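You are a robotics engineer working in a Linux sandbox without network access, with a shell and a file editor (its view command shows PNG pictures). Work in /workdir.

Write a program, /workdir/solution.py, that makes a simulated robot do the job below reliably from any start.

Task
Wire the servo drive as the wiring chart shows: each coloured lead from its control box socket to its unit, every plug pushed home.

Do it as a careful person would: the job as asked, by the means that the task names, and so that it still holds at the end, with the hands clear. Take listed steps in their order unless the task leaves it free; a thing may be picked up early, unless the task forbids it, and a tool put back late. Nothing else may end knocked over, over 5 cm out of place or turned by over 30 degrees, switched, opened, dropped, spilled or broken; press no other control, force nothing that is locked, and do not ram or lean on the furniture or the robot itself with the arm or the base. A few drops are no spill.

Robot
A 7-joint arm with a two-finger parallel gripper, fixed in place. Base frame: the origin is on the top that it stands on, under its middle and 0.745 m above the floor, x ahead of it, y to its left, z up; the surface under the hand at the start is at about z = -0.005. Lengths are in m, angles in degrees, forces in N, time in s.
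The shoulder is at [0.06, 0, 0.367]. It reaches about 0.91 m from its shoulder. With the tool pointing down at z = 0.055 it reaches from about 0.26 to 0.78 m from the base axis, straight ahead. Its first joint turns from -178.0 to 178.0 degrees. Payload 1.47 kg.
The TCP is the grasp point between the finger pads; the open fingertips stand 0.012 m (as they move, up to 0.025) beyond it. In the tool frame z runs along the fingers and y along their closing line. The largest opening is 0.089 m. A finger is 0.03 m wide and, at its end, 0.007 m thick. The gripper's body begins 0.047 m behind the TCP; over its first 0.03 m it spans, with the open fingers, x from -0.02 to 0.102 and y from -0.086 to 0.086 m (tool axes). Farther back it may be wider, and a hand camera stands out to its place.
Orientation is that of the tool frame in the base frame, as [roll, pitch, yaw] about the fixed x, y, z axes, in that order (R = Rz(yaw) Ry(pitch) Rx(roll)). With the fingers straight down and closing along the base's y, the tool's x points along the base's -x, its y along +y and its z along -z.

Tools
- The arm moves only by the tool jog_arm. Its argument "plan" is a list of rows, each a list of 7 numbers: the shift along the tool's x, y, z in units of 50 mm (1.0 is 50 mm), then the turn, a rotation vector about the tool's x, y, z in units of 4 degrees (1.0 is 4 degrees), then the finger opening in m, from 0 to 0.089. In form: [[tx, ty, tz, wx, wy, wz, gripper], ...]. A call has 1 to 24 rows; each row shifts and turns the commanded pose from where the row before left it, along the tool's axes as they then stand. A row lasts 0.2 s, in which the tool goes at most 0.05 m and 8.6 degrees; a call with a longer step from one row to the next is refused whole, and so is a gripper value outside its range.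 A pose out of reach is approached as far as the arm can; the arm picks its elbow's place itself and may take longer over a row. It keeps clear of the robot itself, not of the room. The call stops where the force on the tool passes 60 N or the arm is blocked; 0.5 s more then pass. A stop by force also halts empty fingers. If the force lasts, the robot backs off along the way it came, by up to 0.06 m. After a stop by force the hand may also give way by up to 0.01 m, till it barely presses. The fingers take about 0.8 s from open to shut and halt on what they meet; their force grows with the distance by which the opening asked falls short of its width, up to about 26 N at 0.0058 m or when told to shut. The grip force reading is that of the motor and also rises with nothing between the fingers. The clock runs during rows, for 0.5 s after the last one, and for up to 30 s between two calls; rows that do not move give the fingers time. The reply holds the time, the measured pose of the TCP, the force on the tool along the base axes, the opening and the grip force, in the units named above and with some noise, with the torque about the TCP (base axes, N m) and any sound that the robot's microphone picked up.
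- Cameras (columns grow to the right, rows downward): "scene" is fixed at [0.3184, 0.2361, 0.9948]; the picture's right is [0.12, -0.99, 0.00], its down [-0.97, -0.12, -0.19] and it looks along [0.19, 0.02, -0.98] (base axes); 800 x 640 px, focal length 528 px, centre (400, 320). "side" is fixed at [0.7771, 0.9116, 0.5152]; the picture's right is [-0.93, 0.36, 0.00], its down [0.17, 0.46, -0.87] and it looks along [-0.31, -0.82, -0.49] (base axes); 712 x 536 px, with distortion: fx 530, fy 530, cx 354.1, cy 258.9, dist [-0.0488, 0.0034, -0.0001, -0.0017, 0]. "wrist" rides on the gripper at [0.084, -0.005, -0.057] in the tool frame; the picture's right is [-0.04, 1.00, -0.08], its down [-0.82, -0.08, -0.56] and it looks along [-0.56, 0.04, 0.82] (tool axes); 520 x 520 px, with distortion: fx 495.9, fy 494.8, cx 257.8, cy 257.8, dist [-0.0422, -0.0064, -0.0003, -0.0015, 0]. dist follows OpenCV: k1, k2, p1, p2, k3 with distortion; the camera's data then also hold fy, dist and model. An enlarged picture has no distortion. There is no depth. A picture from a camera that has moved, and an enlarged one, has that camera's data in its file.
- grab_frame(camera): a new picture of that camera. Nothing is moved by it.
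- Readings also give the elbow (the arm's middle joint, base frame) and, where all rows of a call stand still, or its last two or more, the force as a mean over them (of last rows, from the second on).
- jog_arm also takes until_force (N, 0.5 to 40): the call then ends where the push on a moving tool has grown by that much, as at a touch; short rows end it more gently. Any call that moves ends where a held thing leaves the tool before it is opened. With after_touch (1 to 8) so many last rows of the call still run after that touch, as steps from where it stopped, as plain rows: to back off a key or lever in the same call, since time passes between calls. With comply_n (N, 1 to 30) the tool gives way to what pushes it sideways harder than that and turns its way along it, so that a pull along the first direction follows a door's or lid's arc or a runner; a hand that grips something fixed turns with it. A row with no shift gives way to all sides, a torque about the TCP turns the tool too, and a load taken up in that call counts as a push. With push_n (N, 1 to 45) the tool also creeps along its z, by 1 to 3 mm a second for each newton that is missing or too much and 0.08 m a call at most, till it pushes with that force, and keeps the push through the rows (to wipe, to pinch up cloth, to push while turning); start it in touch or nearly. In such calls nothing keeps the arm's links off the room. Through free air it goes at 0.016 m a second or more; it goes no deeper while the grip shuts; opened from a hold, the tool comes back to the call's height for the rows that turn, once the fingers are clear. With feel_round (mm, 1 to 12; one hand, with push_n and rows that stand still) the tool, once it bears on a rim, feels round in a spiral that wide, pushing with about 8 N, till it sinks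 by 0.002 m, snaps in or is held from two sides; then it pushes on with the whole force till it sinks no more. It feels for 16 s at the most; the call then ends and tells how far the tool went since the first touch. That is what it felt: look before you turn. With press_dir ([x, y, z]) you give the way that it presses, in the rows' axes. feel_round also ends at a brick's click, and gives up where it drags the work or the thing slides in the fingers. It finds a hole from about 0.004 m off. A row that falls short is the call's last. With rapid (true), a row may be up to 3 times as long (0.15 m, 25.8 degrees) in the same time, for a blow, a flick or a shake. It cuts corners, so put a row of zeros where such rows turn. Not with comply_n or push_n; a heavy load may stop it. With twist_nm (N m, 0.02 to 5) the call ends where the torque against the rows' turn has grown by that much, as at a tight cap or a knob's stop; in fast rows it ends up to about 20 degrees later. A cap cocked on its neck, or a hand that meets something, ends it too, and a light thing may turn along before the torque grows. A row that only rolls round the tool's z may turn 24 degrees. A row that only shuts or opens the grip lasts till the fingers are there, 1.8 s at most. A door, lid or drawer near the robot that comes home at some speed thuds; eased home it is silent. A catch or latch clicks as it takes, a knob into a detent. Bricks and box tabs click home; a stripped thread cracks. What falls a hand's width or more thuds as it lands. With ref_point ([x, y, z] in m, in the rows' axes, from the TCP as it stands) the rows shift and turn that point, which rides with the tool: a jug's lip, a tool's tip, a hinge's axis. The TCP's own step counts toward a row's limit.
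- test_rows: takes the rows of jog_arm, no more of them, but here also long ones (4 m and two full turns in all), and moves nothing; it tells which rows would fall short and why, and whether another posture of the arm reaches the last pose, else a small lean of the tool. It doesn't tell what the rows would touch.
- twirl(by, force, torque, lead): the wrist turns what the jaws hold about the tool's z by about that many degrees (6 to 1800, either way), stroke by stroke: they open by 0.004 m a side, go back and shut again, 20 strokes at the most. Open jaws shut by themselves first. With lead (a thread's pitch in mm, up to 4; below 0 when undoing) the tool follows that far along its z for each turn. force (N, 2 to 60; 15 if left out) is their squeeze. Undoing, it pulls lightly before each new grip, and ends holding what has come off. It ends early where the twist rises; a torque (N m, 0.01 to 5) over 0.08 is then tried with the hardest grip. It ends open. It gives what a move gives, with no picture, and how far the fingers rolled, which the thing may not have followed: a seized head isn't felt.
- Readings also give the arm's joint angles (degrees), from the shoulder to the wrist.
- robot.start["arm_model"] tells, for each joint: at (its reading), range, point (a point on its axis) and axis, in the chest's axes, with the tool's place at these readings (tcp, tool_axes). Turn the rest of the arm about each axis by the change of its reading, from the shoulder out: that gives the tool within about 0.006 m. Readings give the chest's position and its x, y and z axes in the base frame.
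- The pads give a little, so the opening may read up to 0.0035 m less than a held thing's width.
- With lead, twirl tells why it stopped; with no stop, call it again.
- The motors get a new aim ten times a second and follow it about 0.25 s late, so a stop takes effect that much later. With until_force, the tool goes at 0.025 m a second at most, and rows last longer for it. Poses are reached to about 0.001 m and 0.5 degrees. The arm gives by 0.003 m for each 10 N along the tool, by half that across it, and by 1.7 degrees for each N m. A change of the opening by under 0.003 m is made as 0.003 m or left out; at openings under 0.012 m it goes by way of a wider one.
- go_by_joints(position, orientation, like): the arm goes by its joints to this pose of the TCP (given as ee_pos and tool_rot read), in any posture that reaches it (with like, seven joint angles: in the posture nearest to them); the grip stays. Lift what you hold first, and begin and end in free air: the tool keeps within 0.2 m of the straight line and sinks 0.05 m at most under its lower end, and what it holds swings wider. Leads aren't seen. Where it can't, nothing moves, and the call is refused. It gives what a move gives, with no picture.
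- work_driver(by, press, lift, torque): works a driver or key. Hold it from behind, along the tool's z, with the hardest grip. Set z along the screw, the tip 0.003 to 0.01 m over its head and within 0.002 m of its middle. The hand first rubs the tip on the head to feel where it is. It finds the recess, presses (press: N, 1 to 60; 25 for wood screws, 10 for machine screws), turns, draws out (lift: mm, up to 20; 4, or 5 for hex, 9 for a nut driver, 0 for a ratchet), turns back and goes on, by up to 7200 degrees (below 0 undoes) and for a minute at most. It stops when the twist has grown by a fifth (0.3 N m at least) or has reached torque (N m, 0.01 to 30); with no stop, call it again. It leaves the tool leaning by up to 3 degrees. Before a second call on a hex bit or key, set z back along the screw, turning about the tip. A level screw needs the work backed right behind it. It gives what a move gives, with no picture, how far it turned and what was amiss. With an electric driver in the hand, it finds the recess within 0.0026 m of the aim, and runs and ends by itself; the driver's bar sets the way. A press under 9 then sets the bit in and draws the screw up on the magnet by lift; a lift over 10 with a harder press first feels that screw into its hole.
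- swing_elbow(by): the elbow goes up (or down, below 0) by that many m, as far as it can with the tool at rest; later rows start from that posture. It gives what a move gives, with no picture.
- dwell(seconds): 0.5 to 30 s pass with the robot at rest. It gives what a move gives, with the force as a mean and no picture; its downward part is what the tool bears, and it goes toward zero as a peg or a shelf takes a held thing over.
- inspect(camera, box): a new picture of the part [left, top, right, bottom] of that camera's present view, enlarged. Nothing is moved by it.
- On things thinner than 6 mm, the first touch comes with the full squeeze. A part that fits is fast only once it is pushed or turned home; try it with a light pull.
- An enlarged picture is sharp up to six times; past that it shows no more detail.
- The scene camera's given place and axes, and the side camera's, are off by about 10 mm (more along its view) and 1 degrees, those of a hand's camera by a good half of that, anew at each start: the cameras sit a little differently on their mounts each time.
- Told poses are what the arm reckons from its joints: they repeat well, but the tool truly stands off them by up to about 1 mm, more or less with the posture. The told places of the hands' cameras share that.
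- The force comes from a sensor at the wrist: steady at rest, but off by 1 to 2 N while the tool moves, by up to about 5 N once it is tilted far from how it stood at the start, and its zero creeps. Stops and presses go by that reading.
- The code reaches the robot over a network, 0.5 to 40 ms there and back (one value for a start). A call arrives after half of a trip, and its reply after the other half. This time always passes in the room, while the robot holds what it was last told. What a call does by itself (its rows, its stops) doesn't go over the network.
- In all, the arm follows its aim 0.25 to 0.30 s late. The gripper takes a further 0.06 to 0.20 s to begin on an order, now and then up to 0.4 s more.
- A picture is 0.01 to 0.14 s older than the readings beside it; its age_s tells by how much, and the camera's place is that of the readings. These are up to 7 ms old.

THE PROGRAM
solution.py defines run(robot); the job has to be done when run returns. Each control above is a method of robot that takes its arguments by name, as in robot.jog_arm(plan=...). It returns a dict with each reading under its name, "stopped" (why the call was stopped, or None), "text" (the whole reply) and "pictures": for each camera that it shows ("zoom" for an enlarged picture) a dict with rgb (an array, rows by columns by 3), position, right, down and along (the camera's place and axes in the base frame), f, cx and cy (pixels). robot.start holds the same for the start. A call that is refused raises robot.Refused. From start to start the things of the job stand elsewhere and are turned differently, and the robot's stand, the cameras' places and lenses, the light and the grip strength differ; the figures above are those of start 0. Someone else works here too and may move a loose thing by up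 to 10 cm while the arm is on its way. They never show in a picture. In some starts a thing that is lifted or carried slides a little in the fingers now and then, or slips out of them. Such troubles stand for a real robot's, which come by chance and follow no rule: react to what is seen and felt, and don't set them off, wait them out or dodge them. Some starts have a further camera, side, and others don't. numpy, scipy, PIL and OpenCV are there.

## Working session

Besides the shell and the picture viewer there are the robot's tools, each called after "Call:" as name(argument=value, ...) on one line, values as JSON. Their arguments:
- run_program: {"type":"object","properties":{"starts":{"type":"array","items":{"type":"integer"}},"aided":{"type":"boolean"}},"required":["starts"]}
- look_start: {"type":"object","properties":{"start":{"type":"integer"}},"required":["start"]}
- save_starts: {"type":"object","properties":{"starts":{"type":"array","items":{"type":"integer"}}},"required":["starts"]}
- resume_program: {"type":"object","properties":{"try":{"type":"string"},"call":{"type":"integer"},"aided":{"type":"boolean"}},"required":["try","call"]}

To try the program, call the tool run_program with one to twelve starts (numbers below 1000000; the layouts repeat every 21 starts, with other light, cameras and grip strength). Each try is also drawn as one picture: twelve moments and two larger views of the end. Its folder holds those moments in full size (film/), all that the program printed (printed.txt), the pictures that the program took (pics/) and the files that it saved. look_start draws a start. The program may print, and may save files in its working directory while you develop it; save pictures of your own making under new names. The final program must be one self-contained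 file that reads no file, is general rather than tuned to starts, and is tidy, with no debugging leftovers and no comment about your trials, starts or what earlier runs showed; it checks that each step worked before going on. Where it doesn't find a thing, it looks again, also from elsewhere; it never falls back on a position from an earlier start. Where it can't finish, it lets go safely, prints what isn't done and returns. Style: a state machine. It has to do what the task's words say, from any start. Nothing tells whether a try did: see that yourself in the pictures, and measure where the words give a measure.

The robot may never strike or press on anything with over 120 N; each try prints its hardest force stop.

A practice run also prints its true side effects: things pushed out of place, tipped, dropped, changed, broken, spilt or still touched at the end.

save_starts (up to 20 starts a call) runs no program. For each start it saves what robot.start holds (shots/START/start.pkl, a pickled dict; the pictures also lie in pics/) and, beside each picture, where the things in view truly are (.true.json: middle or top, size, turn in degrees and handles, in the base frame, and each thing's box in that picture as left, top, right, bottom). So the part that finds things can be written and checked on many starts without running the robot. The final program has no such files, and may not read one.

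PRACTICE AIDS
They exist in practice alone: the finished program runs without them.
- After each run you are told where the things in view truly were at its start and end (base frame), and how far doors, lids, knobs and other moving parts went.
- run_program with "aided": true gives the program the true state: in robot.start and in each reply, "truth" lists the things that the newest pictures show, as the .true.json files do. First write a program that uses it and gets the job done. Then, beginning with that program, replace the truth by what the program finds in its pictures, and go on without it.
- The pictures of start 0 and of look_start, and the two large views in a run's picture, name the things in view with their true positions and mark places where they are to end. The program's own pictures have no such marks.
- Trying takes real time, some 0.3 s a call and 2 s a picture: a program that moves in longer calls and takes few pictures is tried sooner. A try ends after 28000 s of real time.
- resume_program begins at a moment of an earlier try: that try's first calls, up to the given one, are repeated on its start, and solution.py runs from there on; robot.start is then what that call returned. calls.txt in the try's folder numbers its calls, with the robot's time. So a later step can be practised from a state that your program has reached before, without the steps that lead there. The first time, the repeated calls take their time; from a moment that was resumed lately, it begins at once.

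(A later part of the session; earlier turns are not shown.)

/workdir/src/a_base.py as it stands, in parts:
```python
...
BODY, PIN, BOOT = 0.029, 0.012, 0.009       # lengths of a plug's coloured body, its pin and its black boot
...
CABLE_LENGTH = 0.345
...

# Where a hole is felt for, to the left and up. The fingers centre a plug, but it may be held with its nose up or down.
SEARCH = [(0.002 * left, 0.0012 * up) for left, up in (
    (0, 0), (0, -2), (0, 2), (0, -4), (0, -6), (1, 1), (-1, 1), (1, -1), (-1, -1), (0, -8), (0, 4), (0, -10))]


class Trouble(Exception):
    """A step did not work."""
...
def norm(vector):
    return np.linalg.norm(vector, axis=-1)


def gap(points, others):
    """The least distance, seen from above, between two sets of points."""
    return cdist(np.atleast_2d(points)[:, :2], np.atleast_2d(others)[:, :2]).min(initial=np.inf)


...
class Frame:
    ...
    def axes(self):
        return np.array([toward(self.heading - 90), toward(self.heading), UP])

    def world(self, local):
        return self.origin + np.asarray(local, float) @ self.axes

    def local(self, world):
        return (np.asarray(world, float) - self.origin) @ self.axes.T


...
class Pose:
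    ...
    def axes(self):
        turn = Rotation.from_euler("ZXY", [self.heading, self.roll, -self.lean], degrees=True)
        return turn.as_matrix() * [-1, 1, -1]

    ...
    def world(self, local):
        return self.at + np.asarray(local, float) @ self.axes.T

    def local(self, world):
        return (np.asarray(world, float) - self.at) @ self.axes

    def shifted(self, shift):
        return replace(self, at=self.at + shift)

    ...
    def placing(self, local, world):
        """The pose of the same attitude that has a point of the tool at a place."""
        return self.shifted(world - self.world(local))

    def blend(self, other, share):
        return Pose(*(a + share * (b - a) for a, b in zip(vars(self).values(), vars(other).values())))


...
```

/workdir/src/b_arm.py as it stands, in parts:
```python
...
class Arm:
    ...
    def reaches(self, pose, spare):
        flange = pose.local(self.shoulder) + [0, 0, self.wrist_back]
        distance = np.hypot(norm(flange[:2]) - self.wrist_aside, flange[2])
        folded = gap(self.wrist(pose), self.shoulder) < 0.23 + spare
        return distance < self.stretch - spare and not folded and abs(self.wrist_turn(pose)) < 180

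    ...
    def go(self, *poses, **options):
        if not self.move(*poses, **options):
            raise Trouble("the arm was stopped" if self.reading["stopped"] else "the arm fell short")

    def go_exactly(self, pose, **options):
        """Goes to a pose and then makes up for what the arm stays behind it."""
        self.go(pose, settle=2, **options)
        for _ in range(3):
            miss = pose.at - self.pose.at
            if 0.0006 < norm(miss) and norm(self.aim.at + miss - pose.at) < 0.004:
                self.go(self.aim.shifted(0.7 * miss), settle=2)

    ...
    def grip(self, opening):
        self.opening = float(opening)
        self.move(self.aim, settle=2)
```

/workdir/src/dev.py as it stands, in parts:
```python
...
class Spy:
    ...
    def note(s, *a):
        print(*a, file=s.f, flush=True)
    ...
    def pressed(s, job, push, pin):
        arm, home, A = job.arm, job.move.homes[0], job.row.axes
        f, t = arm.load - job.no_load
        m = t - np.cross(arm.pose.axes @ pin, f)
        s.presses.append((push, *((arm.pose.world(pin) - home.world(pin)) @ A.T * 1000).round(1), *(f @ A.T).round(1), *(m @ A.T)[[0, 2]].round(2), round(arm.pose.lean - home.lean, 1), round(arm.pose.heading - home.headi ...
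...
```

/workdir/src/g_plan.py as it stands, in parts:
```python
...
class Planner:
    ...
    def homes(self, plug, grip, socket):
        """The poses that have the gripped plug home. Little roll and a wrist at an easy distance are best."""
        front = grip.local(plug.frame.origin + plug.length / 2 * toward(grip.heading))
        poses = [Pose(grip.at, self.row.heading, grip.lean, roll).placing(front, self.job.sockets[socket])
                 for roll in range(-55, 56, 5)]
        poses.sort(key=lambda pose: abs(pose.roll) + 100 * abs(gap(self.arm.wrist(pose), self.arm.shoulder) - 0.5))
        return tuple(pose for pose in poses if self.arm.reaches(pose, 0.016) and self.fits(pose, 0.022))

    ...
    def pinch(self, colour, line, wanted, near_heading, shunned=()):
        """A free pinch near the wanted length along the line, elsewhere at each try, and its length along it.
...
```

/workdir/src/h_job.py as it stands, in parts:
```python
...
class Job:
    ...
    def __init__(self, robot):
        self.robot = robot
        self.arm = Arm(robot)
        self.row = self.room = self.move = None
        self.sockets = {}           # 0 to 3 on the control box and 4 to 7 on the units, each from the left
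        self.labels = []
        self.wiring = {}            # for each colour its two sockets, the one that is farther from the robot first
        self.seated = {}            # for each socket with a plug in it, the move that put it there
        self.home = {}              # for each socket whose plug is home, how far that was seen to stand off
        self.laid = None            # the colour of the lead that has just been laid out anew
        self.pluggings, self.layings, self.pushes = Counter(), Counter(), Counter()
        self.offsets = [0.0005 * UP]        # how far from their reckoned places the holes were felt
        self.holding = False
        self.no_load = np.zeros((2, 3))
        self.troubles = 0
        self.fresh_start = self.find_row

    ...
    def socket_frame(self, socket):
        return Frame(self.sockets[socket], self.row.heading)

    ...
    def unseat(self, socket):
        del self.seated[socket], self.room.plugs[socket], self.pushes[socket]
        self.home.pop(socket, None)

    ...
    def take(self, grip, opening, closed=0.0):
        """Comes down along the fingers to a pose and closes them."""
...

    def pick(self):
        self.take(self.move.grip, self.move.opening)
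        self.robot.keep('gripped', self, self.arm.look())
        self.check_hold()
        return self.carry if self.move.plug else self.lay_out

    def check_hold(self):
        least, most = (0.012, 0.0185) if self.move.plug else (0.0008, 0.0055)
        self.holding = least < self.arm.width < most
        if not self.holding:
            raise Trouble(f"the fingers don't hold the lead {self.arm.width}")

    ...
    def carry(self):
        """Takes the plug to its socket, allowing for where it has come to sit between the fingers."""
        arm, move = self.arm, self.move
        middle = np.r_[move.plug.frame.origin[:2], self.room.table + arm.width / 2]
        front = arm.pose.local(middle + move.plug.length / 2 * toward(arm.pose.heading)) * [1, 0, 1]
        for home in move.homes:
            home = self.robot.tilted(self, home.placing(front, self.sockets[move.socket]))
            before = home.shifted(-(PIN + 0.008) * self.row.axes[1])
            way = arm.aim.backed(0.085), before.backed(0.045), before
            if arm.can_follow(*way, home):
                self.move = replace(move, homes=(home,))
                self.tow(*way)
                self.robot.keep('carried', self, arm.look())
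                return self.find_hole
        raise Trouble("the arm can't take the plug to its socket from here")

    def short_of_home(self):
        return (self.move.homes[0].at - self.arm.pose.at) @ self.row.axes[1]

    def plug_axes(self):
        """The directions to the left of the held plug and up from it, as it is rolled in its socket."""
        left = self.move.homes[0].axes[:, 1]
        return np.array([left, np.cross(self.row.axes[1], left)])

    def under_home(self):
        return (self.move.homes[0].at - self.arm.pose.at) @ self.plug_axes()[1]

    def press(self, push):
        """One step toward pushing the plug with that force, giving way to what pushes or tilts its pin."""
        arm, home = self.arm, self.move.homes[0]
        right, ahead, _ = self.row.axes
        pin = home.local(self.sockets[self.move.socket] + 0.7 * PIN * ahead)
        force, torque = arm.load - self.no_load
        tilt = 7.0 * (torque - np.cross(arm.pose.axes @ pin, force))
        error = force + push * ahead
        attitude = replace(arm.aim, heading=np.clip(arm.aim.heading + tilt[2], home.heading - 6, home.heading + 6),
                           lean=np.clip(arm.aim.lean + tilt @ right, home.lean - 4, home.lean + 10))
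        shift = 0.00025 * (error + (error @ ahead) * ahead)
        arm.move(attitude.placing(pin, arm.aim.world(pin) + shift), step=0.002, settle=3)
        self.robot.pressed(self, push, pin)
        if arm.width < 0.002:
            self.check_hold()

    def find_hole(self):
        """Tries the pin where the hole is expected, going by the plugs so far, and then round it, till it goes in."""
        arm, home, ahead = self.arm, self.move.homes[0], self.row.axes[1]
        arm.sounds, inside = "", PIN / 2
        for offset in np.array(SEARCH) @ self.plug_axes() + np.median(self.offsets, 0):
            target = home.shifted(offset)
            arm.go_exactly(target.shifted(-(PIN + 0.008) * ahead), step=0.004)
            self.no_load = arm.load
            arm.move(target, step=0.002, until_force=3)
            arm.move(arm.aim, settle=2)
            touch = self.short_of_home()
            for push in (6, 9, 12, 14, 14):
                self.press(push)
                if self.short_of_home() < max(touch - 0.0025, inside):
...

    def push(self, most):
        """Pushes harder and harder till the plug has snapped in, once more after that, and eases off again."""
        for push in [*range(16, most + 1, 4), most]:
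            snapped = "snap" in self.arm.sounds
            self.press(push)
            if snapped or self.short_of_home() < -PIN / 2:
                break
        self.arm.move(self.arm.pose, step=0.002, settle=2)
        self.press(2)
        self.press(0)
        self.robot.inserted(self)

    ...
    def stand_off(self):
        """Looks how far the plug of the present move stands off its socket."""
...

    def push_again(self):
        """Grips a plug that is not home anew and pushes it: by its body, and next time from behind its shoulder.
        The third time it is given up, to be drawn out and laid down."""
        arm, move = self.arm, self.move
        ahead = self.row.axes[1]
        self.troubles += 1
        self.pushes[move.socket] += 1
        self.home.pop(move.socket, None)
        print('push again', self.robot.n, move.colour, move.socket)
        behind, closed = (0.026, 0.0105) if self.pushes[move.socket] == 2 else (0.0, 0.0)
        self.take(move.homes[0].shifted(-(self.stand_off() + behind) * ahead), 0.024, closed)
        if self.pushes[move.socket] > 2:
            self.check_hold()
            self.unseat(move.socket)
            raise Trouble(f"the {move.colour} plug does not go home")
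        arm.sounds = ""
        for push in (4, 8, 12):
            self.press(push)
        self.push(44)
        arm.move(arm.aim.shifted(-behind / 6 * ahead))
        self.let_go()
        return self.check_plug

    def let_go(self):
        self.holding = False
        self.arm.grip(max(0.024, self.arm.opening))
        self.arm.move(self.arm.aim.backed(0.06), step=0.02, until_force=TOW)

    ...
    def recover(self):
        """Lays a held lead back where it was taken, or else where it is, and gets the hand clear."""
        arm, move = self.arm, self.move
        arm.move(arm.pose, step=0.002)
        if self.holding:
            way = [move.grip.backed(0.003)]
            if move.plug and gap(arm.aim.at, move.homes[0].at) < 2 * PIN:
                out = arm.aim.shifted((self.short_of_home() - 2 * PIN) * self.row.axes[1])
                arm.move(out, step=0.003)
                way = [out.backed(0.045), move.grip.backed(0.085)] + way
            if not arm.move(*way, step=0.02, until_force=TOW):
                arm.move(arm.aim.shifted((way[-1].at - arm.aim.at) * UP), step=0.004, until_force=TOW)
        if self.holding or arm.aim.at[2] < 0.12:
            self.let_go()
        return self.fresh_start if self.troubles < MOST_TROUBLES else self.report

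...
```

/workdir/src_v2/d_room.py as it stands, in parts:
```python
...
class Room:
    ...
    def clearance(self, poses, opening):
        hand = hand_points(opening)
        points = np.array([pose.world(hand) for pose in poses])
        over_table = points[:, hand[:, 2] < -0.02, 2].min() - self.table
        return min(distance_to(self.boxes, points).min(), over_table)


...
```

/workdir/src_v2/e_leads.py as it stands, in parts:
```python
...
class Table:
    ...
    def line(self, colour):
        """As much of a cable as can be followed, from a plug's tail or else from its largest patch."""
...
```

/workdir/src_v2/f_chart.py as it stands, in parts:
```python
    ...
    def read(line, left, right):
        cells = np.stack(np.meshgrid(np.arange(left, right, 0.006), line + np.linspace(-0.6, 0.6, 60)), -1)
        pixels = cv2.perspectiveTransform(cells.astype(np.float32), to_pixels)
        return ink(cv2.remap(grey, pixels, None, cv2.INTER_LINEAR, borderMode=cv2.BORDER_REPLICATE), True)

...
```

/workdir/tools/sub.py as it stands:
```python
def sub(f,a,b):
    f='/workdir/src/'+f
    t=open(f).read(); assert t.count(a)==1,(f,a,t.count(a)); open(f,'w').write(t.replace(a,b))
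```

```bash
cd /workdir && cat src/c_row.py src/d_room.py src/g_plan.py
```

```text
# --------------------------------------------------------------------------------------- the units and sockets

def find_control_box(view, middle, size, step, headings):
    """Matches the top of the control box, with its display and keys. Gives the score and the frame of the row:
    on the table, at the middle of the box's front, heading into the box."""
    places = grid(middle, toward(0), toward(90), size, size, step)
    image = np.log(view.sample(places).mean(2) + 10.0)
    shown = view.shows(places)
    patch = grid(np.zeros(3), toward(0), toward(90), 0.19, 0.19, step)
    best = (-1.0, None)
    for heading in headings:
        right, ahead, _ = np.moveaxis(Frame(np.zeros(3), heading).local(patch), -1, 0)
        top = (abs(right) < 0.086) & (abs(ahead) < 0.033)
        display = (abs(right + 0.026) < 0.031) & (abs(ahead + 0.007) < 0.014)
        keys = (abs(ahead - 0.024) < 0.006) & (abs(right % 0.042 - 0.021) < 0.013)
        light = ~(display | keys)
        weight = top / top.sum()
        pattern = (light - light[top].mean()) / light[top].std() * weight
        variance = np.maximum(correlate(image ** 2, weight) - correlate(image, weight) ** 2, 0)
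        score = correlate(image, pattern) / np.sqrt(variance + 0.02) * shown
        if score.max() > best[0]:
            front = places[peak(score)] - UNIT_DEPTH / 2 * toward(heading) - BOX_HEIGHT * UP
            best = (float(score.max()), Frame(front, float(heading)))
    return best


def hole_scores(view, places, step):
    """How well each place of a front face is ringed, all round, by the edge of a dark hole."""
    image = cv2.GaussianBlur(np.log(view.sample(places).mean(2) + 12.0).astype(np.float32), (0, 0), 0.0003 / step)
    down, across = np.gradient(image, step * 1000)
    best = np.zeros_like(image)
    for radius in np.array([0.92, 1.0, 1.08]) * SOCKET_RADIUS / step:
        edges = []
        for angle in np.arange(0, 360, 11.25):
            x, y, _ = toward(angle)
            shift = np.array([[1, 0, -x * radius], [0, 1, -y * radius]])
            edges.append(cv2.warpAffine((x * across + y * down).astype(np.float32), shift, image.shape[::-1]))
        best = np.maximum(best, np.mean(edges, 0) - 0.8 * np.std(edges, 0))
    return best * view.shows(places, 14)


def find_holes(view, row, middle, width, height, count):
    """The places of the best few holes on a part of the front faces, from left to right."""
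    step = 0.0004
    places = grid(middle, row.axes[0], -UP, width, height, step)
    score = hole_scores(view, places, step)
    found = []
    while len(found) < count and score.max() > 0.015:
        r, c = peak(score)
        near = np.s_[max(r - 3, 0):r + 4, max(c - 3, 0):c + 4]
        weight = np.maximum(score[near] - 0.5 * score[r, c], 0)
        found.append((places[near] * weight[..., None]).sum((0, 1)) / weight.sum())
        score[:, max(c - 70, 0):c + 70] = 0
    return sorted(found, key=lambda place: row.local(place)[0])


def adjust(sightings, row, sockets, camera_error):
    """Fits the line of sockets and the hand camera's error to sightings (socket, picture, pixel).
    Gives the row, the sockets, the error and each sighting's miss in pixels."""
    numbers = sorted(sockets)

    def model(x):
        frame = Frame(row.world(x[6:9]), row.heading + np.degrees(x[9]))
        offsets = x[10:].reshape(-1, 3)
        return frame, {n: frame.world(offset + SOCKET_HEIGHT * UP) for n, offset in zip(numbers, offsets)}

    def misses(x):
        places = model(x)[1]
        return np.array([View(picture, x[:6]).project(places[n]) - pixel for n, picture, pixel in sightings])

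    def residuals(x):
        offsets = x[10:].reshape(-1, 3)
        return np.r_[misses(x).ravel() / 1.0, x[:3] / 0.005, x[3:6] / 0.01, x[6:9] / 0.03,
                     offsets[:, 1:].ravel() / 0.0005, offsets[:4, 0].sum() / 0.0005,
                     (np.diff(offsets[:4, 0]) - SOCKET_PITCH) / 0.003]

    start = np.r_[camera_error, np.zeros(4), np.ravel([[row.local(sockets[n])[0], 0, 0] for n in numbers])]
    x = least_squares(residuals, start, loss="soft_l1", f_scale=2.0, x_scale=0.001).x
    return *model(x), x[:6], norm(misses(x))


# ----------------------------------------------------------------------------------------------- room to move

def finger_boxes(opening):
    """The fingers as boxes (low and high corner) in the tool's axes."""
    tip, inner = TIP - 0.0125 * (opening / WIDE) ** 3, opening / 2
    parts = [(0.015, 0.007, -0.025, tip), (0.011, 0.012, -0.025, tip - 0.004), (0.014, 0.02, -0.047, tip - 0.036),
             (0.008, 0.042, -0.085, tip - 0.055)]
    return [((-x, side * inner, top), (x, side * (inner + thick), end))
            for x, thick, top, end in parts for side in (-1, 1)]


@cache
def hand_points(opening):
    """Points that fill the fingers, the gripper's body, its camera and the wrist, in the tool's axes."""
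    body = [((-0.02, -0.05, -0.08), (0.02, 0.05, -0.047)), ((-0.03, -0.05, -0.1), (0.03, 0.05, -0.08)),
            ((-0.04, -0.05, -0.29), (0.04, 0.05, -0.1)), ((-0.056, -0.02, -0.125), (-0.03, 0.02, -0.082)),
            ((0.075, -0.02, -0.085), (0.112, 0.02, -0.047))]
    return np.array([point for low, high in finger_boxes(opening) + body for point in
                     product(*(np.linspace(a, b, int(abs(b - a) / 0.025) + 2) for a, b in zip(low, high)))])


def distance_to(boxes, points):
    """Each point's distance from the nearest of the boxes, which are given as (frame, low corner, high corner)."""
    distance = np.full(np.shape(points)[:-1], np.inf)
    for frame, low, high in boxes:
        local = frame.local(points)
        distance = np.minimum(distance, norm(np.maximum(np.maximum(low - local, local - high), 0)))
    return distance


class Room:
    """What the hand has to keep clear of, as boxes."""

    def __init__(self, row, unit_places):
        base = Frame(np.zeros(3), 90.0)
        self.table = row.origin[2]
        self.bodies = [(row, (-0.093, 0, 0), (0.093, UNIT_DEPTH, BOX_HEIGHT + 0.004))]
        self.bodies += [(row, (u - 0.042, 0, 0), (u + 0.042, UNIT_DEPTH, 0.076)) for u in unit_places]
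        self.fittings = [(row, (u - half, 0.005, 0.07), (u + half, UNIT_DEPTH, top))
                         for u in unit_places for half, top in ((0.047, 0.135), (0.02, 0.17))]
        self.stand = [(base, (-0.145, -0.13, -0.02), (0.14, 0.225, 0.102)), (base, (-0.04, -0.1, 0), (0.16, 0.1, 0.45))]
        self.chart = [(row, (-0.45, 0.09, 0), (0.45, 0.5, 0.42)), (row, (-2, 0.2, 0), (2, 1, 2))]
        self.plugs = {}

    @property
    def boxes(self):
        return self.bodies + self.fittings + self.stand + self.chart + list(self.plugs.values())

    def add_plug(self, socket, frame):
        self.plugs[socket] = frame, (-PLUG_RADIUS, -BODY - BOOT, -PLUG_RADIUS), (PLUG_RADIUS, 0, PLUG_RADIUS)

    def clearance(self, poses, opening):
        hand = hand_points(opening)
        points = np.array([pose.world(hand) for pose in poses])
        over_table = points[:, hand[:, 2] < -0.02, 2].min() - self.table
        return min(distance_to(self.boxes, points).min(), over_table)


def solids(boxes, margin=0.0):
    return [frame.world(corners(np.array(low) - margin, np.array(high) + margin)) for frame, low, high in boxes]


# ------------------------------------------------------------------------------------------------- what to do

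@dataclass(frozen=True)
class Move:
    """The hand grips a lead and takes it by its cable along a way, or by a plug into a socket.
    The homes are the poses that have the plug home, the best one first."""
    colour: str
    grip: Pose
    opening: float
    cost: float
    way: tuple = ()
    plug: Plug = None
    socket: int = None
    homes: tuple = ()


class Planner:
    """Finds the next move for the leads as they lie on the table.

    The leads are wired one after the other, and of each the end that is farther from the robot goes first. The other
    plug then swings out to the robot's side, where the wrist can turn it back without twisting the cable. A lead
    that lies badly for this, or would catch on another one, is first taken by its cable and laid out anew.
    The margin is the room that is left for what a closer look may change.
    """

    def __init__(self, job, table, margin=0.0):
        self.job, self.table, self.margin = job, table, margin
        self.arm, self.row, self.room, self.near = job.arm, job.row, job.room, job.near
        self.loops = [self.loop(colour) for colour in job.wiring if not job.open_sockets(colour)]

    def loop(self, colour):
        """The box that a lead takes up once it is wired."""
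        left, right = sorted(self.row.local(self.job.sockets[socket])[0] for socket in self.job.wiring[colour])
        depth = BODY + BOOT + (CABLE_LENGTH - 0.57 * (right - left)) / 2
        return self.row, (left, -depth, -1), (right, 0, 1)

    def anchor(self, socket):
        """The place on the table under the tail of the plug in a socket."""
        return self.row.world([self.row.local(self.job.sockets[socket])[0], -BODY - BOOT, 0])

    def others(self, colour):
        return self.table.points([other for other in COLOURS if other != colour])

    def fits(self, pose, opening):
        return (self.arm.reaches(pose, 0.012 + 2 * self.margin)
                and self.room.clearance([pose], opening) > 0.0022 + self.margin)

    def awkward(self, place):
        """By how much a place is too near to the robot or too far from it to be handy."""
        distance = gap(place, self.arm.shoulder)
        return max(0.0, 0.3 - distance, distance - 0.65)

    def hand_at(self, place, attitude, height, opening=0.0, ahead=0.0):
        """The pose that has the place between the fingers, ahead of their middle, and their tips at a height."""
        pose = attitude.placing([-ahead, 0, TIP], place)
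        lowest = min(pose.world(corners(*box))[:, 2].min() for box in finger_boxes(opening)[:2])
        return pose.shifted(pose.axes[:, 2] * (self.room.table + height - lowest) / pose.axes[2, 2])

    @staticmethod
    def in_jaws(points, pose, half_width):
        local = pose.local(points)
        return bool(np.any((abs(local[:, 0]) < 0.0175) & (abs(local[:, 1]) < half_width)))

    # Plugging in.

    def homes(self, plug, grip, socket):
        """The poses that have the gripped plug home. Little roll and a wrist at an easy distance are best."""
        front = grip.local(plug.frame.origin + plug.length / 2 * toward(grip.heading))
        poses = [Pose(grip.at, self.row.heading, grip.lean, roll).placing(front, self.job.sockets[socket])
                 for roll in range(-55, 56, 5)]
        poses.sort(key=lambda pose: abs(pose.roll) + 100 * abs(gap(self.arm.wrist(pose), self.arm.shoulder) - 0.5))
        return tuple(pose for pose in poses if self.arm.reaches(pose, 0.016) and self.fits(pose, 0.022))

    def plug_in(self, plug, socket):
        """The best move that takes this plug to this socket, or None."""
        outward = self.near * (60 if socket == self.job.wiring[plug.colour][0] else -90)
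        heading = self.row.heading + outward + wrap(plug.frame.heading - self.row.heading - outward)
        plugs = np.reshape([other.outline() for other in self.table.plugs if other is not plug], (-1, 3))
        cables = self.others(plug.colour)
        least_lean = LEAN if socket < 4 else UNIT_LEAN
        moves = []
        for skew, lean, roll in product((0, -8, 8, -16, 16), (least_lean, least_lean + 7), (0, -7, 7)):
            cost = abs(skew) / 8 + (lean - least_lean) / 5 + abs(roll) / 3
            opening = 0.024 + 0.0005 * abs(skew)
            attitude = Pose(plug.frame.origin, heading + skew, lean, roll)
            grip = self.hand_at(plug.frame.origin, attitude, 0.0007, opening, 0.009)
            if self.in_jaws(cables, grip, opening / 2 + 0.008):
                grip, cost = self.hand_at(plug.frame.origin, attitude, 0.004, opening, 0.009), cost + 12
            if not self.in_jaws(plugs, grip, opening / 2 + 0.012):
                moves.append(Move(plug.colour, grip, opening, cost, plug=plug, socket=socket))
        for move in sorted(moves, key=lambda move: move.cost):
            homes = self.fits(move.grip, move.opening) and self.homes(plug, move.grip, socket)
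            if homes:
                return replace(move, homes=homes)
        return None

    def first_end(self, colour):
        """The move that plugs in the first end of a loose lead, if the lead lies well for that."""
        plugs, line = self.table.loose(colour), self.table.line(colour)
        if len(plugs) < 2 or distance_to(self.loops, self.table.points([colour])).min() < 0.005:
            return None
        plugs.sort(key=lambda plug: gap(plug.tail, line[0]))
        bend = wrap(np.diff([heading_of(step) for step in np.diff(line, axis=0)])).sum()
        plain = abs(bend) < 270 and lengths_along(line)[-1] > 0.93 * CABLE_LENGTH and gap(plugs[1].tail, line[-1]) < 0.02
        if not plain and self.job.layings[colour] < 2:
            return None
        ring = np.array([plugs[0].frame.origin, *line, plugs[1].frame.origin])
        first, second = plugs if self.near * np.cross(ring, np.roll(ring, -1, 0))[:, 2].sum() > 0 else plugs[::-1]
        socket = self.job.wiring[colour][0]
        offset = second.frame.origin - self.anchor(socket)
        dragged = max(0.0, norm(offset) - CABLE_LENGTH)
        trail = second.frame.origin - np.linspace(0, dragged, 12)[:, None] * offset / norm(offset)
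        if (self.near * offset @ self.row.axes[0] < 0.02 or distance_to(self.loops, trail).min() < 0.03
                or dragged > 0.03 and gap(trail, self.others(colour)) < 0.02):
            return None
        return self.plug_in(first, socket)

    def second_end(self, colour):
        """The move that plugs in the loose end of a half-wired lead, if that end is free."""
        for plug in self.table.loose(colour):
            if distance_to(self.loops, plug.outline()).min() > 0 or self.job.laid == colour:
                return self.plug_in(plug, *self.job.open_sockets(colour))
        return None

    # Laying out anew.

    def pinch_pose(self, place, direction, near_heading):
        """The most upright pose that pinches a stretch of cable, turned to near that heading; None if none fits."""
        middle = 180 + self.arm.azimuth(place)
        headings = [middle + wrap(heading_of(way * direction) - middle) for way in (1, -1)]
        heading = min(headings, key=lambda heading: abs(heading - near_heading) + 1000 * (abs(heading - middle) > 165))
        poses = (self.hand_at(place, Pose(place, heading, lean), 0.0005) for lean in (0, 8, -8, 16, -16))
        return next((pose for pose in poses if self.fits(pose, PINCH)), None)

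    def pinch(self, colour, line, wanted, near_heading, shunned=()):
        """A free pinch near the wanted length along the line, elsewhere at each try, and its length along it.
        It is outside the shunned boxes if it can be."""
        things = np.concatenate([self.others(colour)] + [plug.outline() for plug in self.table.loose(colour)])
        lengths = lengths_along(line)
        wanted += (0.0, 0.025, -0.025, 0.05, 0.09)[self.job.layings[colour] % 5]
        pinches = []
        for i in range(1, len(line) - 1):
            pose = self.pinch_pose(line[i], line[i - 1] - line[i + 1], near_heading)
            nearby = np.concatenate([things, line[abs(lengths - lengths[i]) > 0.045]])
            if pose and not self.in_jaws(nearby, pose, 0.017):
                cost = abs(lengths[i] - wanted) + 2 * self.awkward(line[i]) + 0.004 * abs(pose.lean)
                cost += 0.02 * sum(self.in_jaws(nearby, pose, width) for width in (0.022, 0.03))
                cost += 0.3 * (distance_to(shunned, line[i]) < 0.005)
                pinches.append((cost, pose, lengths[i]))
        return min(pinches, key=lambda pinch: pinch[0], default=(None, None, None))[1:]

    def free_place(self, colour):
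        """Where the middle between a loose lead's plugs is best laid, in the row's axes."""
        others, anchor = self.others(colour), self.anchor(self.job.wiring[colour][0])

        def cost(middle):
            first, second, bight = self.row.world(middle + np.array([[-self.near * SPREAD, 0, 0],
                                                                    [self.near * SPREAD, 0, 0], [0, -0.16, 0]]))
            blocked = sum(map(self.awkward, (first, second, bight)))
            blocked += distance_to(self.loops, np.linspace(first, second, 5)).min() < 0.05
            blocked += max(0, 0.07 - self.near * (second - anchor) @ self.row.axes[0])
            crowded = sum(max(0, 0.055 - gap(plug, others)) for plug in (first, second))
            return 10 * blocked + 3 * crowded + max(0, gap(second, anchor) - CABLE_LENGTH) + 0.1 * gap(first, anchor)

        return np.array(min(product(np.arange(-0.24, 0.25, 0.02), np.arange(-0.28, -0.09, 0.02), [0]), key=cost))

    def lay_lead(self, colour):
        """Draws a loose lead out by its middle, lifts it clear and lays it down with its plugs toward the row."""
        line = self.table.line(colour)
        across = self.row.heading - 90 * self.near
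        grip, length = self.pinch(colour, line, CABLE_LENGTH / 2, across, self.loops)
        if not grip:
            return None

        def hand(local, heading, height):
            places = self.row.world(local + np.arange(-15, 16)[:, None] * [0.02, 0, 0])
            place = min(places, key=lambda place: 10 * self.awkward(place) + gap(place, self.row.world(local)))
            return self.hand_at(place, Pose(place, heading), height)

        hanging = max(length, CABLE_LENGTH - length) + 0.06
        ends = self.row.local(line[[0, -1]]) * [1, 1, 0]
        trapped = distance_to(self.loops, self.table.points([colour])).min() < 0.03
        back = max(0.0, ends[:, 1].max() - (-0.24 if trapped else -0.09))
        drawn = self.row.local(grip.at) - [0, back, 0]
        drawn[1] = max(drawn[1], -0.45)
        over_ends = ends.mean(0) - [0, back + 0.03, 0]
        middle = self.free_place(colour)
        way = [hand(drawn, grip.heading, 0.01), hand(over_ends, grip.heading, hanging)]
        way += [hand(middle + [0, ahead, 0], across, height) for ahead, height in
                ((0.04, hanging), (0.04, 0.17), (-0.08, 0.09), (-0.16, 0.004))]
        return Move(colour, grip, PINCH, 10 + 50 * abs(length - CABLE_LENGTH / 2), tuple(way))

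    def lay_end(self, colour):
        """Draws the loose end of a half-wired lead out along its cable, lifts it and lays it on a free place."""
        line, others = self.table.line(colour), self.others(colour)
        if len(line) < 3:
            return None
        far, near = self.job.wiring[colour]
        anchor, side = (self.anchor(far), self.near) if far in self.job.seated else (self.anchor(near), -self.near)
        tails = [plug.tail for plug in self.table.loose(colour)]
        line = min(line, line[::-1], key=lambda line: gap(line[0], tails) if tails else gap(line[-1], anchor))
        outward = self.row.heading - 90 * side
        heading = outward + wrap(heading_of(line[0] - line[:6][-1]) - outward)
        grip, length = self.pinch(colour, line, 0.025, heading)
        if not grip:
            return None

        def laid(angle, radius):
            """The cost and the pose for laying the end in that direction and at that distance from the anchor."""
            bearing = self.row.heading - side * angle
            place = anchor + min(radius, 0.85 * (CABLE_LENGTH - length)) * toward(bearing)
            turned = bearing + side * (CABLE_LENGTH - radius) * 450
            plug = place + (length + 0.025) * toward(turned)
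            pose = self.hand_at(place, Pose(place, turned + 180 * round((grip.heading - heading) / 180)), 0.006)
            blocked = self.awkward(plug) + max(0, 0.04 - distance_to(self.loops + self.room.bodies, plug))
            crowded = max(0, 0.05 - gap(plug, others)) + max(0, 0.04 - gap(place, grip.at))
            return 100 * (not self.fits(pose, PINCH)) + 10 * blocked + 3 * crowded + abs(angle - 140) / 5000, pose

        choices = [laid(angle, radius) for angle in range(105, 200, 10) for radius in (0.16, 0.21, 0.26)]
        goal = min(choices, key=lambda choice: choice[0])[1]
        inward = toward(heading_of(anchor - 0.05 * self.row.axes[1] - grip.at))
        drawn = grip.shifted(0.05 * inward + 0.01 * UP)
        if not self.fits(drawn, PINCH):
            drawn = grip.backed(0.01)
        over_goal = goal.shifted(0.2 * (anchor - goal.at) + 0.1 * UP)
        return Move(colour, grip, PINCH, 10, (drawn, drawn.backed(0.09), over_goal, goal))

    # The choice.

    def moves(self, colour):
        """The moves for this lead, with what speaks against them as cost."""
        job = self.job
        begun = len(job.open_sockets(colour)) == 1
        plugging, laying = (self.second_end, self.lay_end) if begun else (self.first_end, self.lay_lead)
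        loose = {other: self.table.points([other]) for other in COLOURS if other != colour and job.open_sockets(other)}
        covered = [points for points in loose.values() if distance_to([self.loop(colour)], points).min(initial=1) < 0.005]
        cost = -100 * begun - 50 * (job.laid == colour)
        cost += 30 * any(self.table.lies_on(other, colour) for other in loose)
        cost += sum(6 + 200 * self.awkward(points.mean(0)) for points in covered)
        extras = 7 * job.pluggings[colour], 8 * job.layings[colour]
        return [replace(move, cost=move.cost + cost + extra)
                for move, extra in zip((plugging(colour), laying(colour)), extras) if move]

    def choose(self):
        moves = [move for colour in self.job.wiring if self.job.open_sockets(colour) for move in self.moves(colour)]
        self.job.robot.note('MOVES', [(m.colour, m.socket, round(m.cost, 1)) for m in moves])
        return min(moves, key=lambda move: move.cost, default=None)

    def refine(self, move):
        """The move with its grip set by a close look at the table; None where the lead is no longer there."""
        if move.plug:
            plugs = [plug for plug in self.table.loose(move.colour) if gap(plug.tail, move.plug.tail) < 0.02]
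            return self.plug_in(plugs[0], move.socket) if plugs else None
        stretch = self.table.stretch_at(move.colour, move.grip.at, 0.02)
        grip = stretch and self.pinch_pose(*stretch, move.grip.heading)
        return grip and replace(move, grip=grip)
```

```bash
cd /workdir && cat src/e_leads.py src/f_chart.py; cat tools/sub.py tools/depth.py tools/build.sh
```

```text
# --------------------------------------------------------------------------------------------------- the leads

def colour_masks(view):
    """For each lead colour, the mask of its pixels. The grey that fills most of the picture gives the white balance."""
    rgb = cv2.GaussianBlur(view.rgb.astype(np.float32), (0, 0), 0.6)
    value = rgb.max(2)
    grey = rgb[(value >= np.percentile(value, 35)) & (np.ptp(rgb, axis=2) < 0.3 * value)]
    if len(grey) > 100:
        rgb *= np.float32(150) / np.median(grey, 0)
    hue, saturation, value = cv2.split(cv2.cvtColor(rgb, cv2.COLOR_RGB2HSV))
    vivid = (saturation > np.maximum(0.2, 0.5 * cv2.dilate(saturation, disc(4)))) & (saturation * value > 14)
    bands = {"red": (355, 24), "yellow": (47, 22), "green": (132, 42), "blue": (220, 30)}
    return {colour: vivid & (abs(wrap(hue - middle)) < half) for colour, (middle, half) in bands.items()}


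def disc(radius):
    size = 2 * max(1, int(round(radius))) + 1
    return cv2.getStructuringElement(cv2.MORPH_ELLIPSE, (size, size))


def morph(mask, operation, radius):
    return cv2.morphologyEx(mask.astype(np.uint8), operation, disc(radius)) > 0


def patches(mask):
    return ndimage.label(mask, np.ones((3, 3)))[0]


def prism(radius, back, front):
    """An eight-sided bar along the second axis, with a flat side down."""
    ring = np.array([toward(22.5 + 45 * i) for i in range(8)]) * radius / np.cos(np.pi / 8)
    return np.array([[x, end, z] for end in (back, front) for x, z, _ in ring])


@dataclass(frozen=True)
class Plug:
    """A loose plug. Its frame is at the middle of its body and heads along its pin."""
    colour: str
    frame: Frame
    length: float
    miss: float

    @property
    def tail(self):
        return self.frame.world([0, -self.length / 2 - BOOT, 0])

    def outline(self):
        """Points round it on the table."""
        half = self.length / 2
        sides = [(side * PLUG_RADIUS, along, 0) for side in (-1, 0, 1) for along in np.linspace(-half, half, 6)]
        ends = [(side * 0.004, along, 0) for side in (-1, 1) for along in (half + PIN, half + PIN / 2, -half - BOOT)]
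        return self.frame.world(sides + ends)


def fit_outline(view, mask, hidden, model, spread):
    """Fits a convex body, model(x) giving its corners, to the patch of the mask at model(0). The spread tells how
    far each x may stray. Gives x and the outline's mean miss in m, or None."""
    x = np.zeros(len(spread))
    scale = view.focal[0] / norm(model(x).mean(0) - view.eye)
    thick = morph(mask, cv2.MORPH_OPEN, 0.0032 * scale)
    thick = morph(thick, cv2.MORPH_DILATE, 0.0012 * scale) & mask
    unsure = morph(np.pad(hidden[1:-1, 1:-1], 1, constant_values=True), cv2.MORPH_DILATE, 2)
    directions = np.array([toward(angle)[:2] for angle in range(0, 360, 10)])
    for margin in (0.005, 0.002):
        pixels = np.argwhere(thick & morph(view.covered([model(x)]), cv2.MORPH_DILATE, margin * scale))[:, ::-1]
        if len(pixels) < (0.008 * scale) ** 2:
            return None
        extremes = pixels[np.argmax(pixels @ directions.T, 0)]
        sure = ~unsure[extremes[:, 1], extremes[:, 0]]
        if sure.sum() < 8:
            return None
        seen = (extremes * directions).sum(1) + 0.3

        def misses(x):
            return ((view.project(model(x)) @ directions.T).max(0) - seen)[sure] / scale

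        x = least_squares(lambda x: np.r_[misses(x) / 0.0008, x / spread], x, loss="soft_l1", x_scale=spread).x
    return x, float(np.abs(misses(x)).mean() + 0.001 * (1 - sure.mean()))


def plug_reach(view, colour, socket):
    """How far from a socket, given as a frame, a plug's coloured body meets its black boot; None without a plug."""
    step = 0.0002
    places = grid(socket.world([0, -0.035, BOOT_RADIUS]), -socket.axes[1], socket.axes[0], 0.036, 0.005, step)
    coloured = view.marks(places, colour_masks(view)[colour]).mean(0) > 0.7
    score = np.correlate(coloured, np.repeat([1 / 40, -1 / 20], [40, 20]))
    return -socket.local(places[0, score.argmax() + 40])[1] if score.max() > 0.5 else None


def plug_guesses(body, dark, known, step):
    """Row, column and turn of the plugs in a plan view: a coloured bar with a black boot and a cable behind it."""
    def patch(half_width, back, front):
        return np.array(list(product(np.linspace(-half_width, half_width, 5), np.linspace(back, front, 7))))

    sides = np.array(list(product((-0.012, 0.012), np.linspace(-0.013, 0.013, 7))))
    parts = [(patch(0.0065, -0.013, 0.013), np.where(known, body, 0.5), 1.0), (sides, body, -0.4),
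             (patch(0.006, 0.019, 0.025), body, -0.3), (patch(0.002, -0.023, -0.017), dark & known, 0.4),
             (patch(0.001, -0.034, -0.026), body, 0.2)]
    seeds = np.argwhere(ndimage.distance_transform_edt(body) * step > 0.0052)
    guesses = []
    while len(seeds) > 3 and len(guesses) < 2:
        scores = np.zeros((45, len(seeds)))
        for i, (points, image, weight) in product(range(45), parts):
            offsets = (points @ Frame(np.zeros(3), 90 + 8 * i).axes[:2, :2])[:, ::-1] / step
            cells = np.clip((seeds[:, None] + offsets).round().astype(int), 0, np.array(body.shape) - 1)
            scores[i] += weight * image[cells[..., 0], cells[..., 1]].mean(1)
        i, k = peak(scores)
        if scores[i, k] < 0.95:
            break
        guesses.append((*seeds[k], 8 * i))
        seeds = seeds[norm(seeds - seeds[k]) * step > 0.014]
    return guesses


class Table:
    """The loose plugs and the cables, as one or more pictures show them."""
    STEP = 0.001

    def __init__(self, views, row, room, middle, width, depth):
        self.plugs = []
        self.level = room.table + CABLE_RADIUS
        places = grid(np.r_[middle[:2], self.level], *row.axes[:2], width, depth, self.STEP)
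        nearest = np.full(places.shape[:2], np.inf)
        self.masks = {colour: np.zeros(places.shape[:2], bool) for colour in COLOURS}
        for view, hand in views:
            hidden = hand | view.covered(solids(room.bodies + list(room.plugs.values()), 0.003))
            masks = {colour: mask & ~hidden for colour, mask in colour_masks(view).items()}
            known = view.shows(places) & (row.local(places)[..., 1] < 0.075) & ~view.marks(places, hidden)
            plugs = self.find_plugs(view, masks, hidden, places + (PLUG_RADIUS - CABLE_RADIUS) * UP, known, row)
            self.plugs += plugs
            bodies = view.covered([plug.frame.world(prism(0.01, -0.018, 0.018)) for plug in plugs])
            off_centre = np.where(known, norm(view.project(places) - view.centre), np.inf)
            better = off_centre < nearest
            nearest[better] = off_centre[better]
            for colour in COLOURS:
                self.masks[colour][better] = self.slender(view.marks(places, masks[colour] & ~bodies))[better]
        found, self.plugs = sorted(self.plugs, key=lambda plug: plug.miss), []
        for plug in found:
            if all(norm(plug.frame.origin - other.frame.origin) > 0.012 for other in self.plugs):
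                self.plugs.append(plug)
        self.cables = {}
        for colour, mask in self.masks.items():
            labels = patches(mask)
            mask &= np.bincount(labels.ravel())[labels] > 30
            self.cables[colour] = places[::2, ::2][mask[::2, ::2]]

    def slender(self, mask):
        """A plan view without the patches that are too broad to be leads."""
        labels = patches(mask)
        broad = cv2.distanceTransform(mask.astype(np.uint8), cv2.DIST_L2, 3) * self.STEP > 0.022
        return mask & ~np.isin(labels, np.unique(labels[broad]))

    def find_plugs(self, view, masks, hidden, places, known, row):
        value = view.sample(places).max(2)
        dark = value < 0.45 * np.median(value[known]) if known.any() else known
        plugs = []
        for colour, mask in masks.items():
            body = self.slender(view.marks(places, mask) & known)
            for r, c, turn in plug_guesses(body, dark & ~body, known, self.STEP):
                def frame(x):
                    return Frame(places[r, c] + [x[0], x[1], 0], row.heading + wrap(turn + x[2]))

                def model(x):
                    return frame(x).world(prism(PLUG_RADIUS + x[3], -(BODY + x[4]) / 2, (BODY + x[4]) / 2))

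                fit = fit_outline(view, mask, hidden, model, np.array([0.01, 0.01, 15, 0.0005, 0.0015]))
                if fit and fit[1] < 0.0018:
                    plugs.append(Plug(colour, frame(fit[0]), BODY + fit[0][4], fit[1]))
        return plugs

    def loose(self, colour):
        return [plug for plug in self.plugs if plug.colour == colour][:2]

    def lies_on(self, upper, lower):
        """Whether one cable breaks the line of another."""
        mask = self.masks[lower]
        bridges = morph(mask, cv2.MORPH_DILATE, 6) & morph(self.masks[upper], cv2.MORPH_DILATE, 3)
        return len(np.unique(patches(mask | bridges)[mask])) < patches(mask).max()

    def follow(self, colour, start, direction):
        """Points along a cable, about a centimetre apart."""
        line = [np.r_[start[:2], self.level]]
        while len(line) < 40:
            offsets = self.cables[colour] - line[-1]
            distance = norm(offsets)
            ahead = (distance > 0.008) & (distance < 0.04) & (offsets @ direction > 0.8 * distance)
            if not ahead.any():
                break
            step = offsets[ahead & (distance < distance[ahead].min() + 0.004)].mean(0)
            line.append(line[-1] + step)
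            direction = step / norm(step)
        return line

    def stretch_at(self, colour, place, radius):
        """The middle and the direction of the stretch of a cable that is nearest to a place; None if none is near."""
        points = self.cables[colour]
        if not len(points) or norm((points - place)[:, :2]).min() > radius:
            return None
        points = points[norm(points - points[norm(points - place).argmin()]) < 0.015]
        return points.mean(0), np.linalg.svd(points - points.mean(0))[2][0]

    def line(self, colour):
        """As much of a cable as can be followed, from a plug's tail or else from its largest patch."""
        lines = [self.follow(colour, plug.tail, -plug.frame.axes[1]) for plug in self.loose(colour)]
        if max(map(len, lines), default=0) < 15 and len(self.cables[colour]):
            labels = patches(self.masks[colour])[::2, ::2]
            labels = labels[labels > 0]
            largest = self.cables[colour][labels == np.bincount(labels).argmax()]
            start, direction = self.stretch_at(colour, largest[len(largest) // 2], 0.01)
            lines.append(self.follow(colour, start, -direction)[:0:-1] + self.follow(colour, start, direction))
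        return np.reshape(max(lines, key=len, default=[]), (-1, 3))

    def points(self, colours):
        """Points of these leads' cables and loose plugs."""
        return np.concatenate([np.zeros((0, 3))] + [self.cables[colour] for colour in colours]
                              + [plug.outline() for plug in self.plugs if plug.colour in colours])


# --------------------------------------------------------------------------------------------------- the chart

def ink(grey, dark):
    """The upright strokes, dark or light, of a grey image."""
    image = cv2.GaussianBlur(np.log(grey + 10.0).astype(np.float32), (0, 0), 1.2)
    return (image - ndimage.gaussian_filter1d(image, 6, 1)) * (-1 if dark else 1)


def socket_label(view, row, socket, on_control_box):
    """The letter or name over a socket; None where the picture does not show it."""
    places = grid(socket + 0.021 * UP, row.axes[0], -UP, 0.018 if on_control_box else 0.07, 0.02, 0.0005)
    return ink(view.sample(places).mean(2), on_control_box) if view.shows(places).all() else None


def chart_bars(view, places):
    """The chart's coloured bars from top to bottom, each as its colour and the places of its two ends."""
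    step = norm(places[0, 1] - places[0, 0])
    bars = []
    for colour, mask in colour_masks(view).items():
        labels = patches(view.marks(places, mask))
        for n, (rows, columns) in enumerate(ndimage.find_objects(labels)):
            length = columns.stop - columns.start
            if not 0.08 < length * step < 0.28 or rows.stop - rows.start > 0.45 * length:
                continue
            cells = np.argwhere(labels == n + 1)
            along = (cells[:, 1] - columns.start) / length
            left, middle, right = (cells[abs(along - at) < 0.07] for at in (0.07, 0.5, 0.93))
            if min(len(left), len(right)) > 1.5 * len(middle):
                bars.append((colour, np.array([places[tuple(end.T)].mean(0) for end in (left, right)])))
    return sorted(bars, key=lambda bar: -bar[1][:, 2].mean())


def chart_lines(view, bars):
    """For each line of the chart, the letter to the left of its bar and the name to the right."""
    ends = np.array([[end, line] for line in range(len(bars)) for end in (0.07, 0.93)])
    to_pixels = cv2.findHomography(ends, view.project(np.concatenate([bar[1] for bar in bars])))[0]
    grey = view.rgb.mean(2).astype(np.float32)

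    def read(line, left, right):
        cells = np.stack(np.meshgrid(np.arange(left, right, 0.006), line + np.linspace(-0.6, 0.6, 60)), -1)
        pixels = cv2.perspectiveTransform(cells.astype(np.float32), to_pixels)
        return ink(cv2.remap(grey, pixels, None, cv2.INTER_LINEAR, borderMode=cv2.BORDER_REPLICATE), True)

    return [read(line, -0.36, 0.0) for line in range(4)], [read(line, 0.85, 1.85) for line in range(4)]


def likeness(printed, label):
    """How well the label, at the best of its sizes, matches a part of the printed image."""
    sizes = product(np.arange(0.45, 1.0, 0.02) * printed.shape[1], np.arange(0.4, 0.95, 0.17) * printed.shape[0])
    return max(cv2.matchTemplate(printed, cv2.resize(label, (int(width), int(height))), cv2.TM_CCOEFF_NORMED).max()
               for width, height in sizes)


def pair_up(printed, labels):
    """For each printed letter or name, the index of the socket that bears it; None where that is not clear."""
    alike = np.array([[max([likeness(line, label) for label in seen[-2:]], default=0) for seen in labels]
                      for line in printed])
    lines, choice = linear_sum_assignment(-alike)
    return choice if np.sort(alike[lines, choice])[1] > 0.7 else None


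def sub(f,a,b):
    f='/workdir/src/'+f
    t=open(f).read(); assert t.count(a)==1,(f,a,t.count(a)); open(f,'w').write(t.replace(a,b))
# true depth of each plug along the row heading at the end of an aided run
import sys
exec(open('/workdir/tools/load.py').read())
for d in sys.argv[1:]:
    K=pickle.load(open(f'/workdir/runs/{d}/kept.pkl','rb'))
    T=[k for k in K if k['tag']=='table'][-1]; row=Frame(**T['row'])
    out={}
    for k in K:
        if k['tag']=='seated':
            s=T['sockets'][k['socket']]
            P=[t for t in k['truth'] if 'plug' in t['name']]
            if not P: continue
            key=[x for x in P[0] if x in ('middle','centre','top')][0]
            t=min(P,key=lambda t:norm(np.array(t[key])-s))
            out.setdefault(k['socket'],[]).append(round(1000*float((np.array(t[key])-s)@row.axes[1]),1))
    print(d,dict(sorted(out.items())))
#!/bin/sh
cd /workdir; if [ "$1" = final ]; then cat src/[a-z]_*.py > solution.py; else cat src/[a-z]_*.py src/dev.py > solution.py; fi; python -m py_compile solution.py
```

```bash
cd /workdir && cp -r src src_v3 && cat > /tmp/e.py <<'EOF'
exec(open('/workdir/tools/sub.py').read())
sub('a_base.py','''# Where a hole is felt for, to the left and up. The fingers centre a plug, but it may be held with its nose up or down.
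SEARCH = [(0.002 * left, 0.0012 * up) for left, up in (
    (0, 0), (0, -2), (0, 2), (0, -4), (0, -6), (1, 1), (-1, 1), (1, -1), (-1, -1), (0, -8), (0, 4), (0, -10))]
''','''# A hole is felt for so far to the left, and as if the plug were held with its nose up by so much.
SEARCH = [(0.002 * left, 1.7 * tilt) for left, tilt in (
    (0, 0), (0, 2), (0, -2), (0, 4), (0, 6), (1, -1), (-1, -1), (1, 1), (-1, 1), (0, 8), (0, -4), (0, 10))]
''')
sub('h_job.py','''        self.row = self.room = self.move = None
''','''        self.row = self.room = self.move = None
        self.target = None          # the pose that is taken to have the held plug home
''')
sub('h_job.py','''                self.move = replace(move, homes=(home,))
''','''                self.move, self.target = replace(move, homes=(home,)), home
''')
a=open('/workdir/src/h_job.py').read()
i=a.index('    def short_of_home(self):'); j=a.index('    def push(self, most):')
a=a[:i]+'''    def short_of_home(self):
        return (self.target.at - self.arm.pose.at) @ self.row.axes[1]

    def tipped_home(self, tilt):
        """The pose that has the pin home if the plug is held with its nose up by that much.
        The hand is tipped to level the plug, as far as there is room."""
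        home = self.move.homes[0]
        rear, tip = self.socket_frame(self.move.socket).world([[0, -BODY, 0], [0, PIN, 0]])
        level = replace(home, lean=home.lean - tilt).placing(home.local(rear), rear)
        for share in np.linspace(1, 0, 11):
            pose = home.blend(level, share).placing(level.local(tip), tip)
            if self.arm.reaches(pose, 0.012) and self.room.clearance([pose], 0.022) > 0.002:
                break
        return pose

    def press(self, push):
        """One step toward pushing the plug with that force, giving way to what pushes or tilts its pin."""
        arm, target = self.arm, self.target
        right, ahead, _ = self.row.axes
        pin = target.local(self.sockets[self.move.socket] + 0.7 * PIN * ahead)
        force, torque = arm.load - self.no_load
        tilt = 7.0 * (torque - np.cross(arm.pose.axes @ pin, force))
        error = force + push * ahead
        least_lean = min(target.lean, self.move.homes[0].lean - 4)
        attitude = replace(arm.aim, heading=np.clip(arm.aim.heading + tilt[2], target.heading - 6, target.heading + 6),
                           lean=np.clip(arm.aim.lean + tilt @ right, least_lean, target.lean + 10))
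        shift = 0.00025 * (error + (error @ ahead) * ahead)
        arm.move(attitude.placing(pin, arm.aim.world(pin) + shift), step=0.002, settle=3)
        self.robot.pressed(self, push, pin)
        if arm.width < 0.002:
            self.check_hold()

    def find_hole(self):
        """Tries the pin where the hole is expected, going by the plugs so far, and then round it, till it goes in."""
        arm, home, ahead = self.arm, self.move.homes[0], self.row.axes[1]
        tip = self.sockets[self.move.socket] + PIN * ahead
        arm.sounds, inside = "", PIN / 2
        for left, tilt in SEARCH:
            self.target = self.tipped_home(tilt).shifted(left * home.axes[:, 1] + np.median(self.offsets, 0))
            arm.go_exactly(self.target.shifted(-(PIN + 0.008) * ahead), step=0.004)
            self.no_load = arm.load
            arm.move(self.target, step=0.002, until_force=3)
            arm.move(arm.aim, settle=2)
            touch = self.short_of_home()
            for push in (6, 9, 12, 14, 14):
                self.press(push)
                if self.short_of_home() < max(touch - 0.0025, inside):
                    offset = self.row.local(arm.pose.world(home.local(tip))) - self.row.local(tip)
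                    if norm(offset[::2]) < 0.003:
                        self.offsets.append(offset[::2] @ self.row.axes[::2])
                    self.robot.note('FOUND', tilt, 'tipped', home.lean - self.target.lean, (offset * 1000).round(1))
                    return self.push_home
            inside = touch - 0.0025
            print('x', end='')
            arm.go(arm.pose.shifted(-0.005 * ahead), step=0.003)
            self.check_hold()
        raise Trouble("the pin does not find the hole")

'''+a[j:]
open('/workdir/src/h_job.py','w').write(a)
a=open('/workdir/src/h_job.py').read()
i=a.index('    def push_again(self):'); j=a.index('    def let_go(self):')
a=a[:i]+'''    def push_again(self):
        """Grips a plug that is not home anew and pushes it by its body. Next time, if its pin is well in, it is pushed
        from behind its shoulder. After that it is given up, to be drawn out and laid down."""
        arm, move, ahead = self.arm, self.move, self.row.axes[1]
        self.target = move.homes[0]
        self.troubles += 1
        self.pushes[move.socket] += 1
        self.home.pop(move.socket, None)
        print('push again', self.robot.n, move.colour, move.socket)
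        off = self.stand_off()
        behind, closed = (0.026, 0.0105) if self.pushes[move.socket] == 2 and off < 0.01 else (0.0, 0.0)
        self.take(self.target.shifted(-(off + behind) * ahead), 0.024, closed)
        if self.pushes[move.socket] > 1 and not behind:
            self.check_hold()
            self.unseat(move.socket)
            raise Trouble(f"the {move.colour} plug does not go home")
        arm.sounds = ""
        for push in (4, 8, 12):
            self.press(push)
        self.push(44)
        arm.move(arm.aim.shifted(-behind / 6 * ahead))
        self.let_go()
        return self.check_plug

'''+a[j:]
open('/workdir/src/h_job.py','w').write(a)
sub('h_job.py','''        """Lays a held lead back where it was taken, or else where it is, and gets the hand clear."""''',
'''        """Lays a held plug back, and a held cable half way back, or else where it is. Gets the hand clear."""''')
sub('h_job.py','''            if move.plug and gap(arm.aim.at, move.homes[0].at) < 2 * PIN:
''','''            if not move.plug:
                way = [way[0].shifted((arm.aim.at - move.grip.at) * [0.5, 0.5, 0])]
            elif self.target and gap(arm.aim.at, self.target.at) < 2 * PIN:
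''')
sub('h_job.py','''    def pick(self):
''','''    def pick(self):
        self.target = None
''')
sub('g_plan.py','''        """A free pinch near the wanted length along the line, elsewhere at each try, and its length along it.
        It is outside the shunned boxes if it can be."""''','''        """A free pinch near the wanted length along the line, elsewhere at each try, and outside the shunned boxes
        if it can be. Gives its cost, its pose and its length along the line."""''')
sub('g_plan.py','default=(None, None, None))[1:]','default=(None, None, None))')
sub('g_plan.py','grip, length = self.pinch(colour, line, CABLE_LENGTH / 2','cost, grip, length = self.pinch(colour, line, CABLE_LENGTH / 2')
sub('g_plan.py','10 + 50 * abs(length - CABLE_LENGTH / 2), tuple(way))','10 + 50 * cost, tuple(way))')
sub('g_plan.py','        grip, length = self.pinch(colour, line, 0.025','        _, grip, length = self.pinch(colour, line, 0.025')
sub('dev.py','arm, home, A = job.arm, job.move.homes[0], job.row.axes','arm, home, A = job.arm, job.target, job.row.axes')
EOF
python /tmp/e.py && tools/build.sh && grep -n "awkward" src/g_plan.py
```

```text
48:    def awkward(self, place):
146:                cost = abs(lengths[i] - wanted) + 2 * self.awkward(line[i]) + 0.004 * abs(pose.lean)
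159:            blocked = sum(map(self.awkward, (first, second, bight)))
177:            place = min(places, key=lambda place: 10 * self.awkward(place) + gap(place, self.row.world(local)))
215:            blocked = self.awkward(plug) + max(0, 0.04 - distance_to(self.loops + self.room.bodies, plug))
239:        cost += sum(6 + 200 * self.awkward(points.mean(0)) for points in covered)
```

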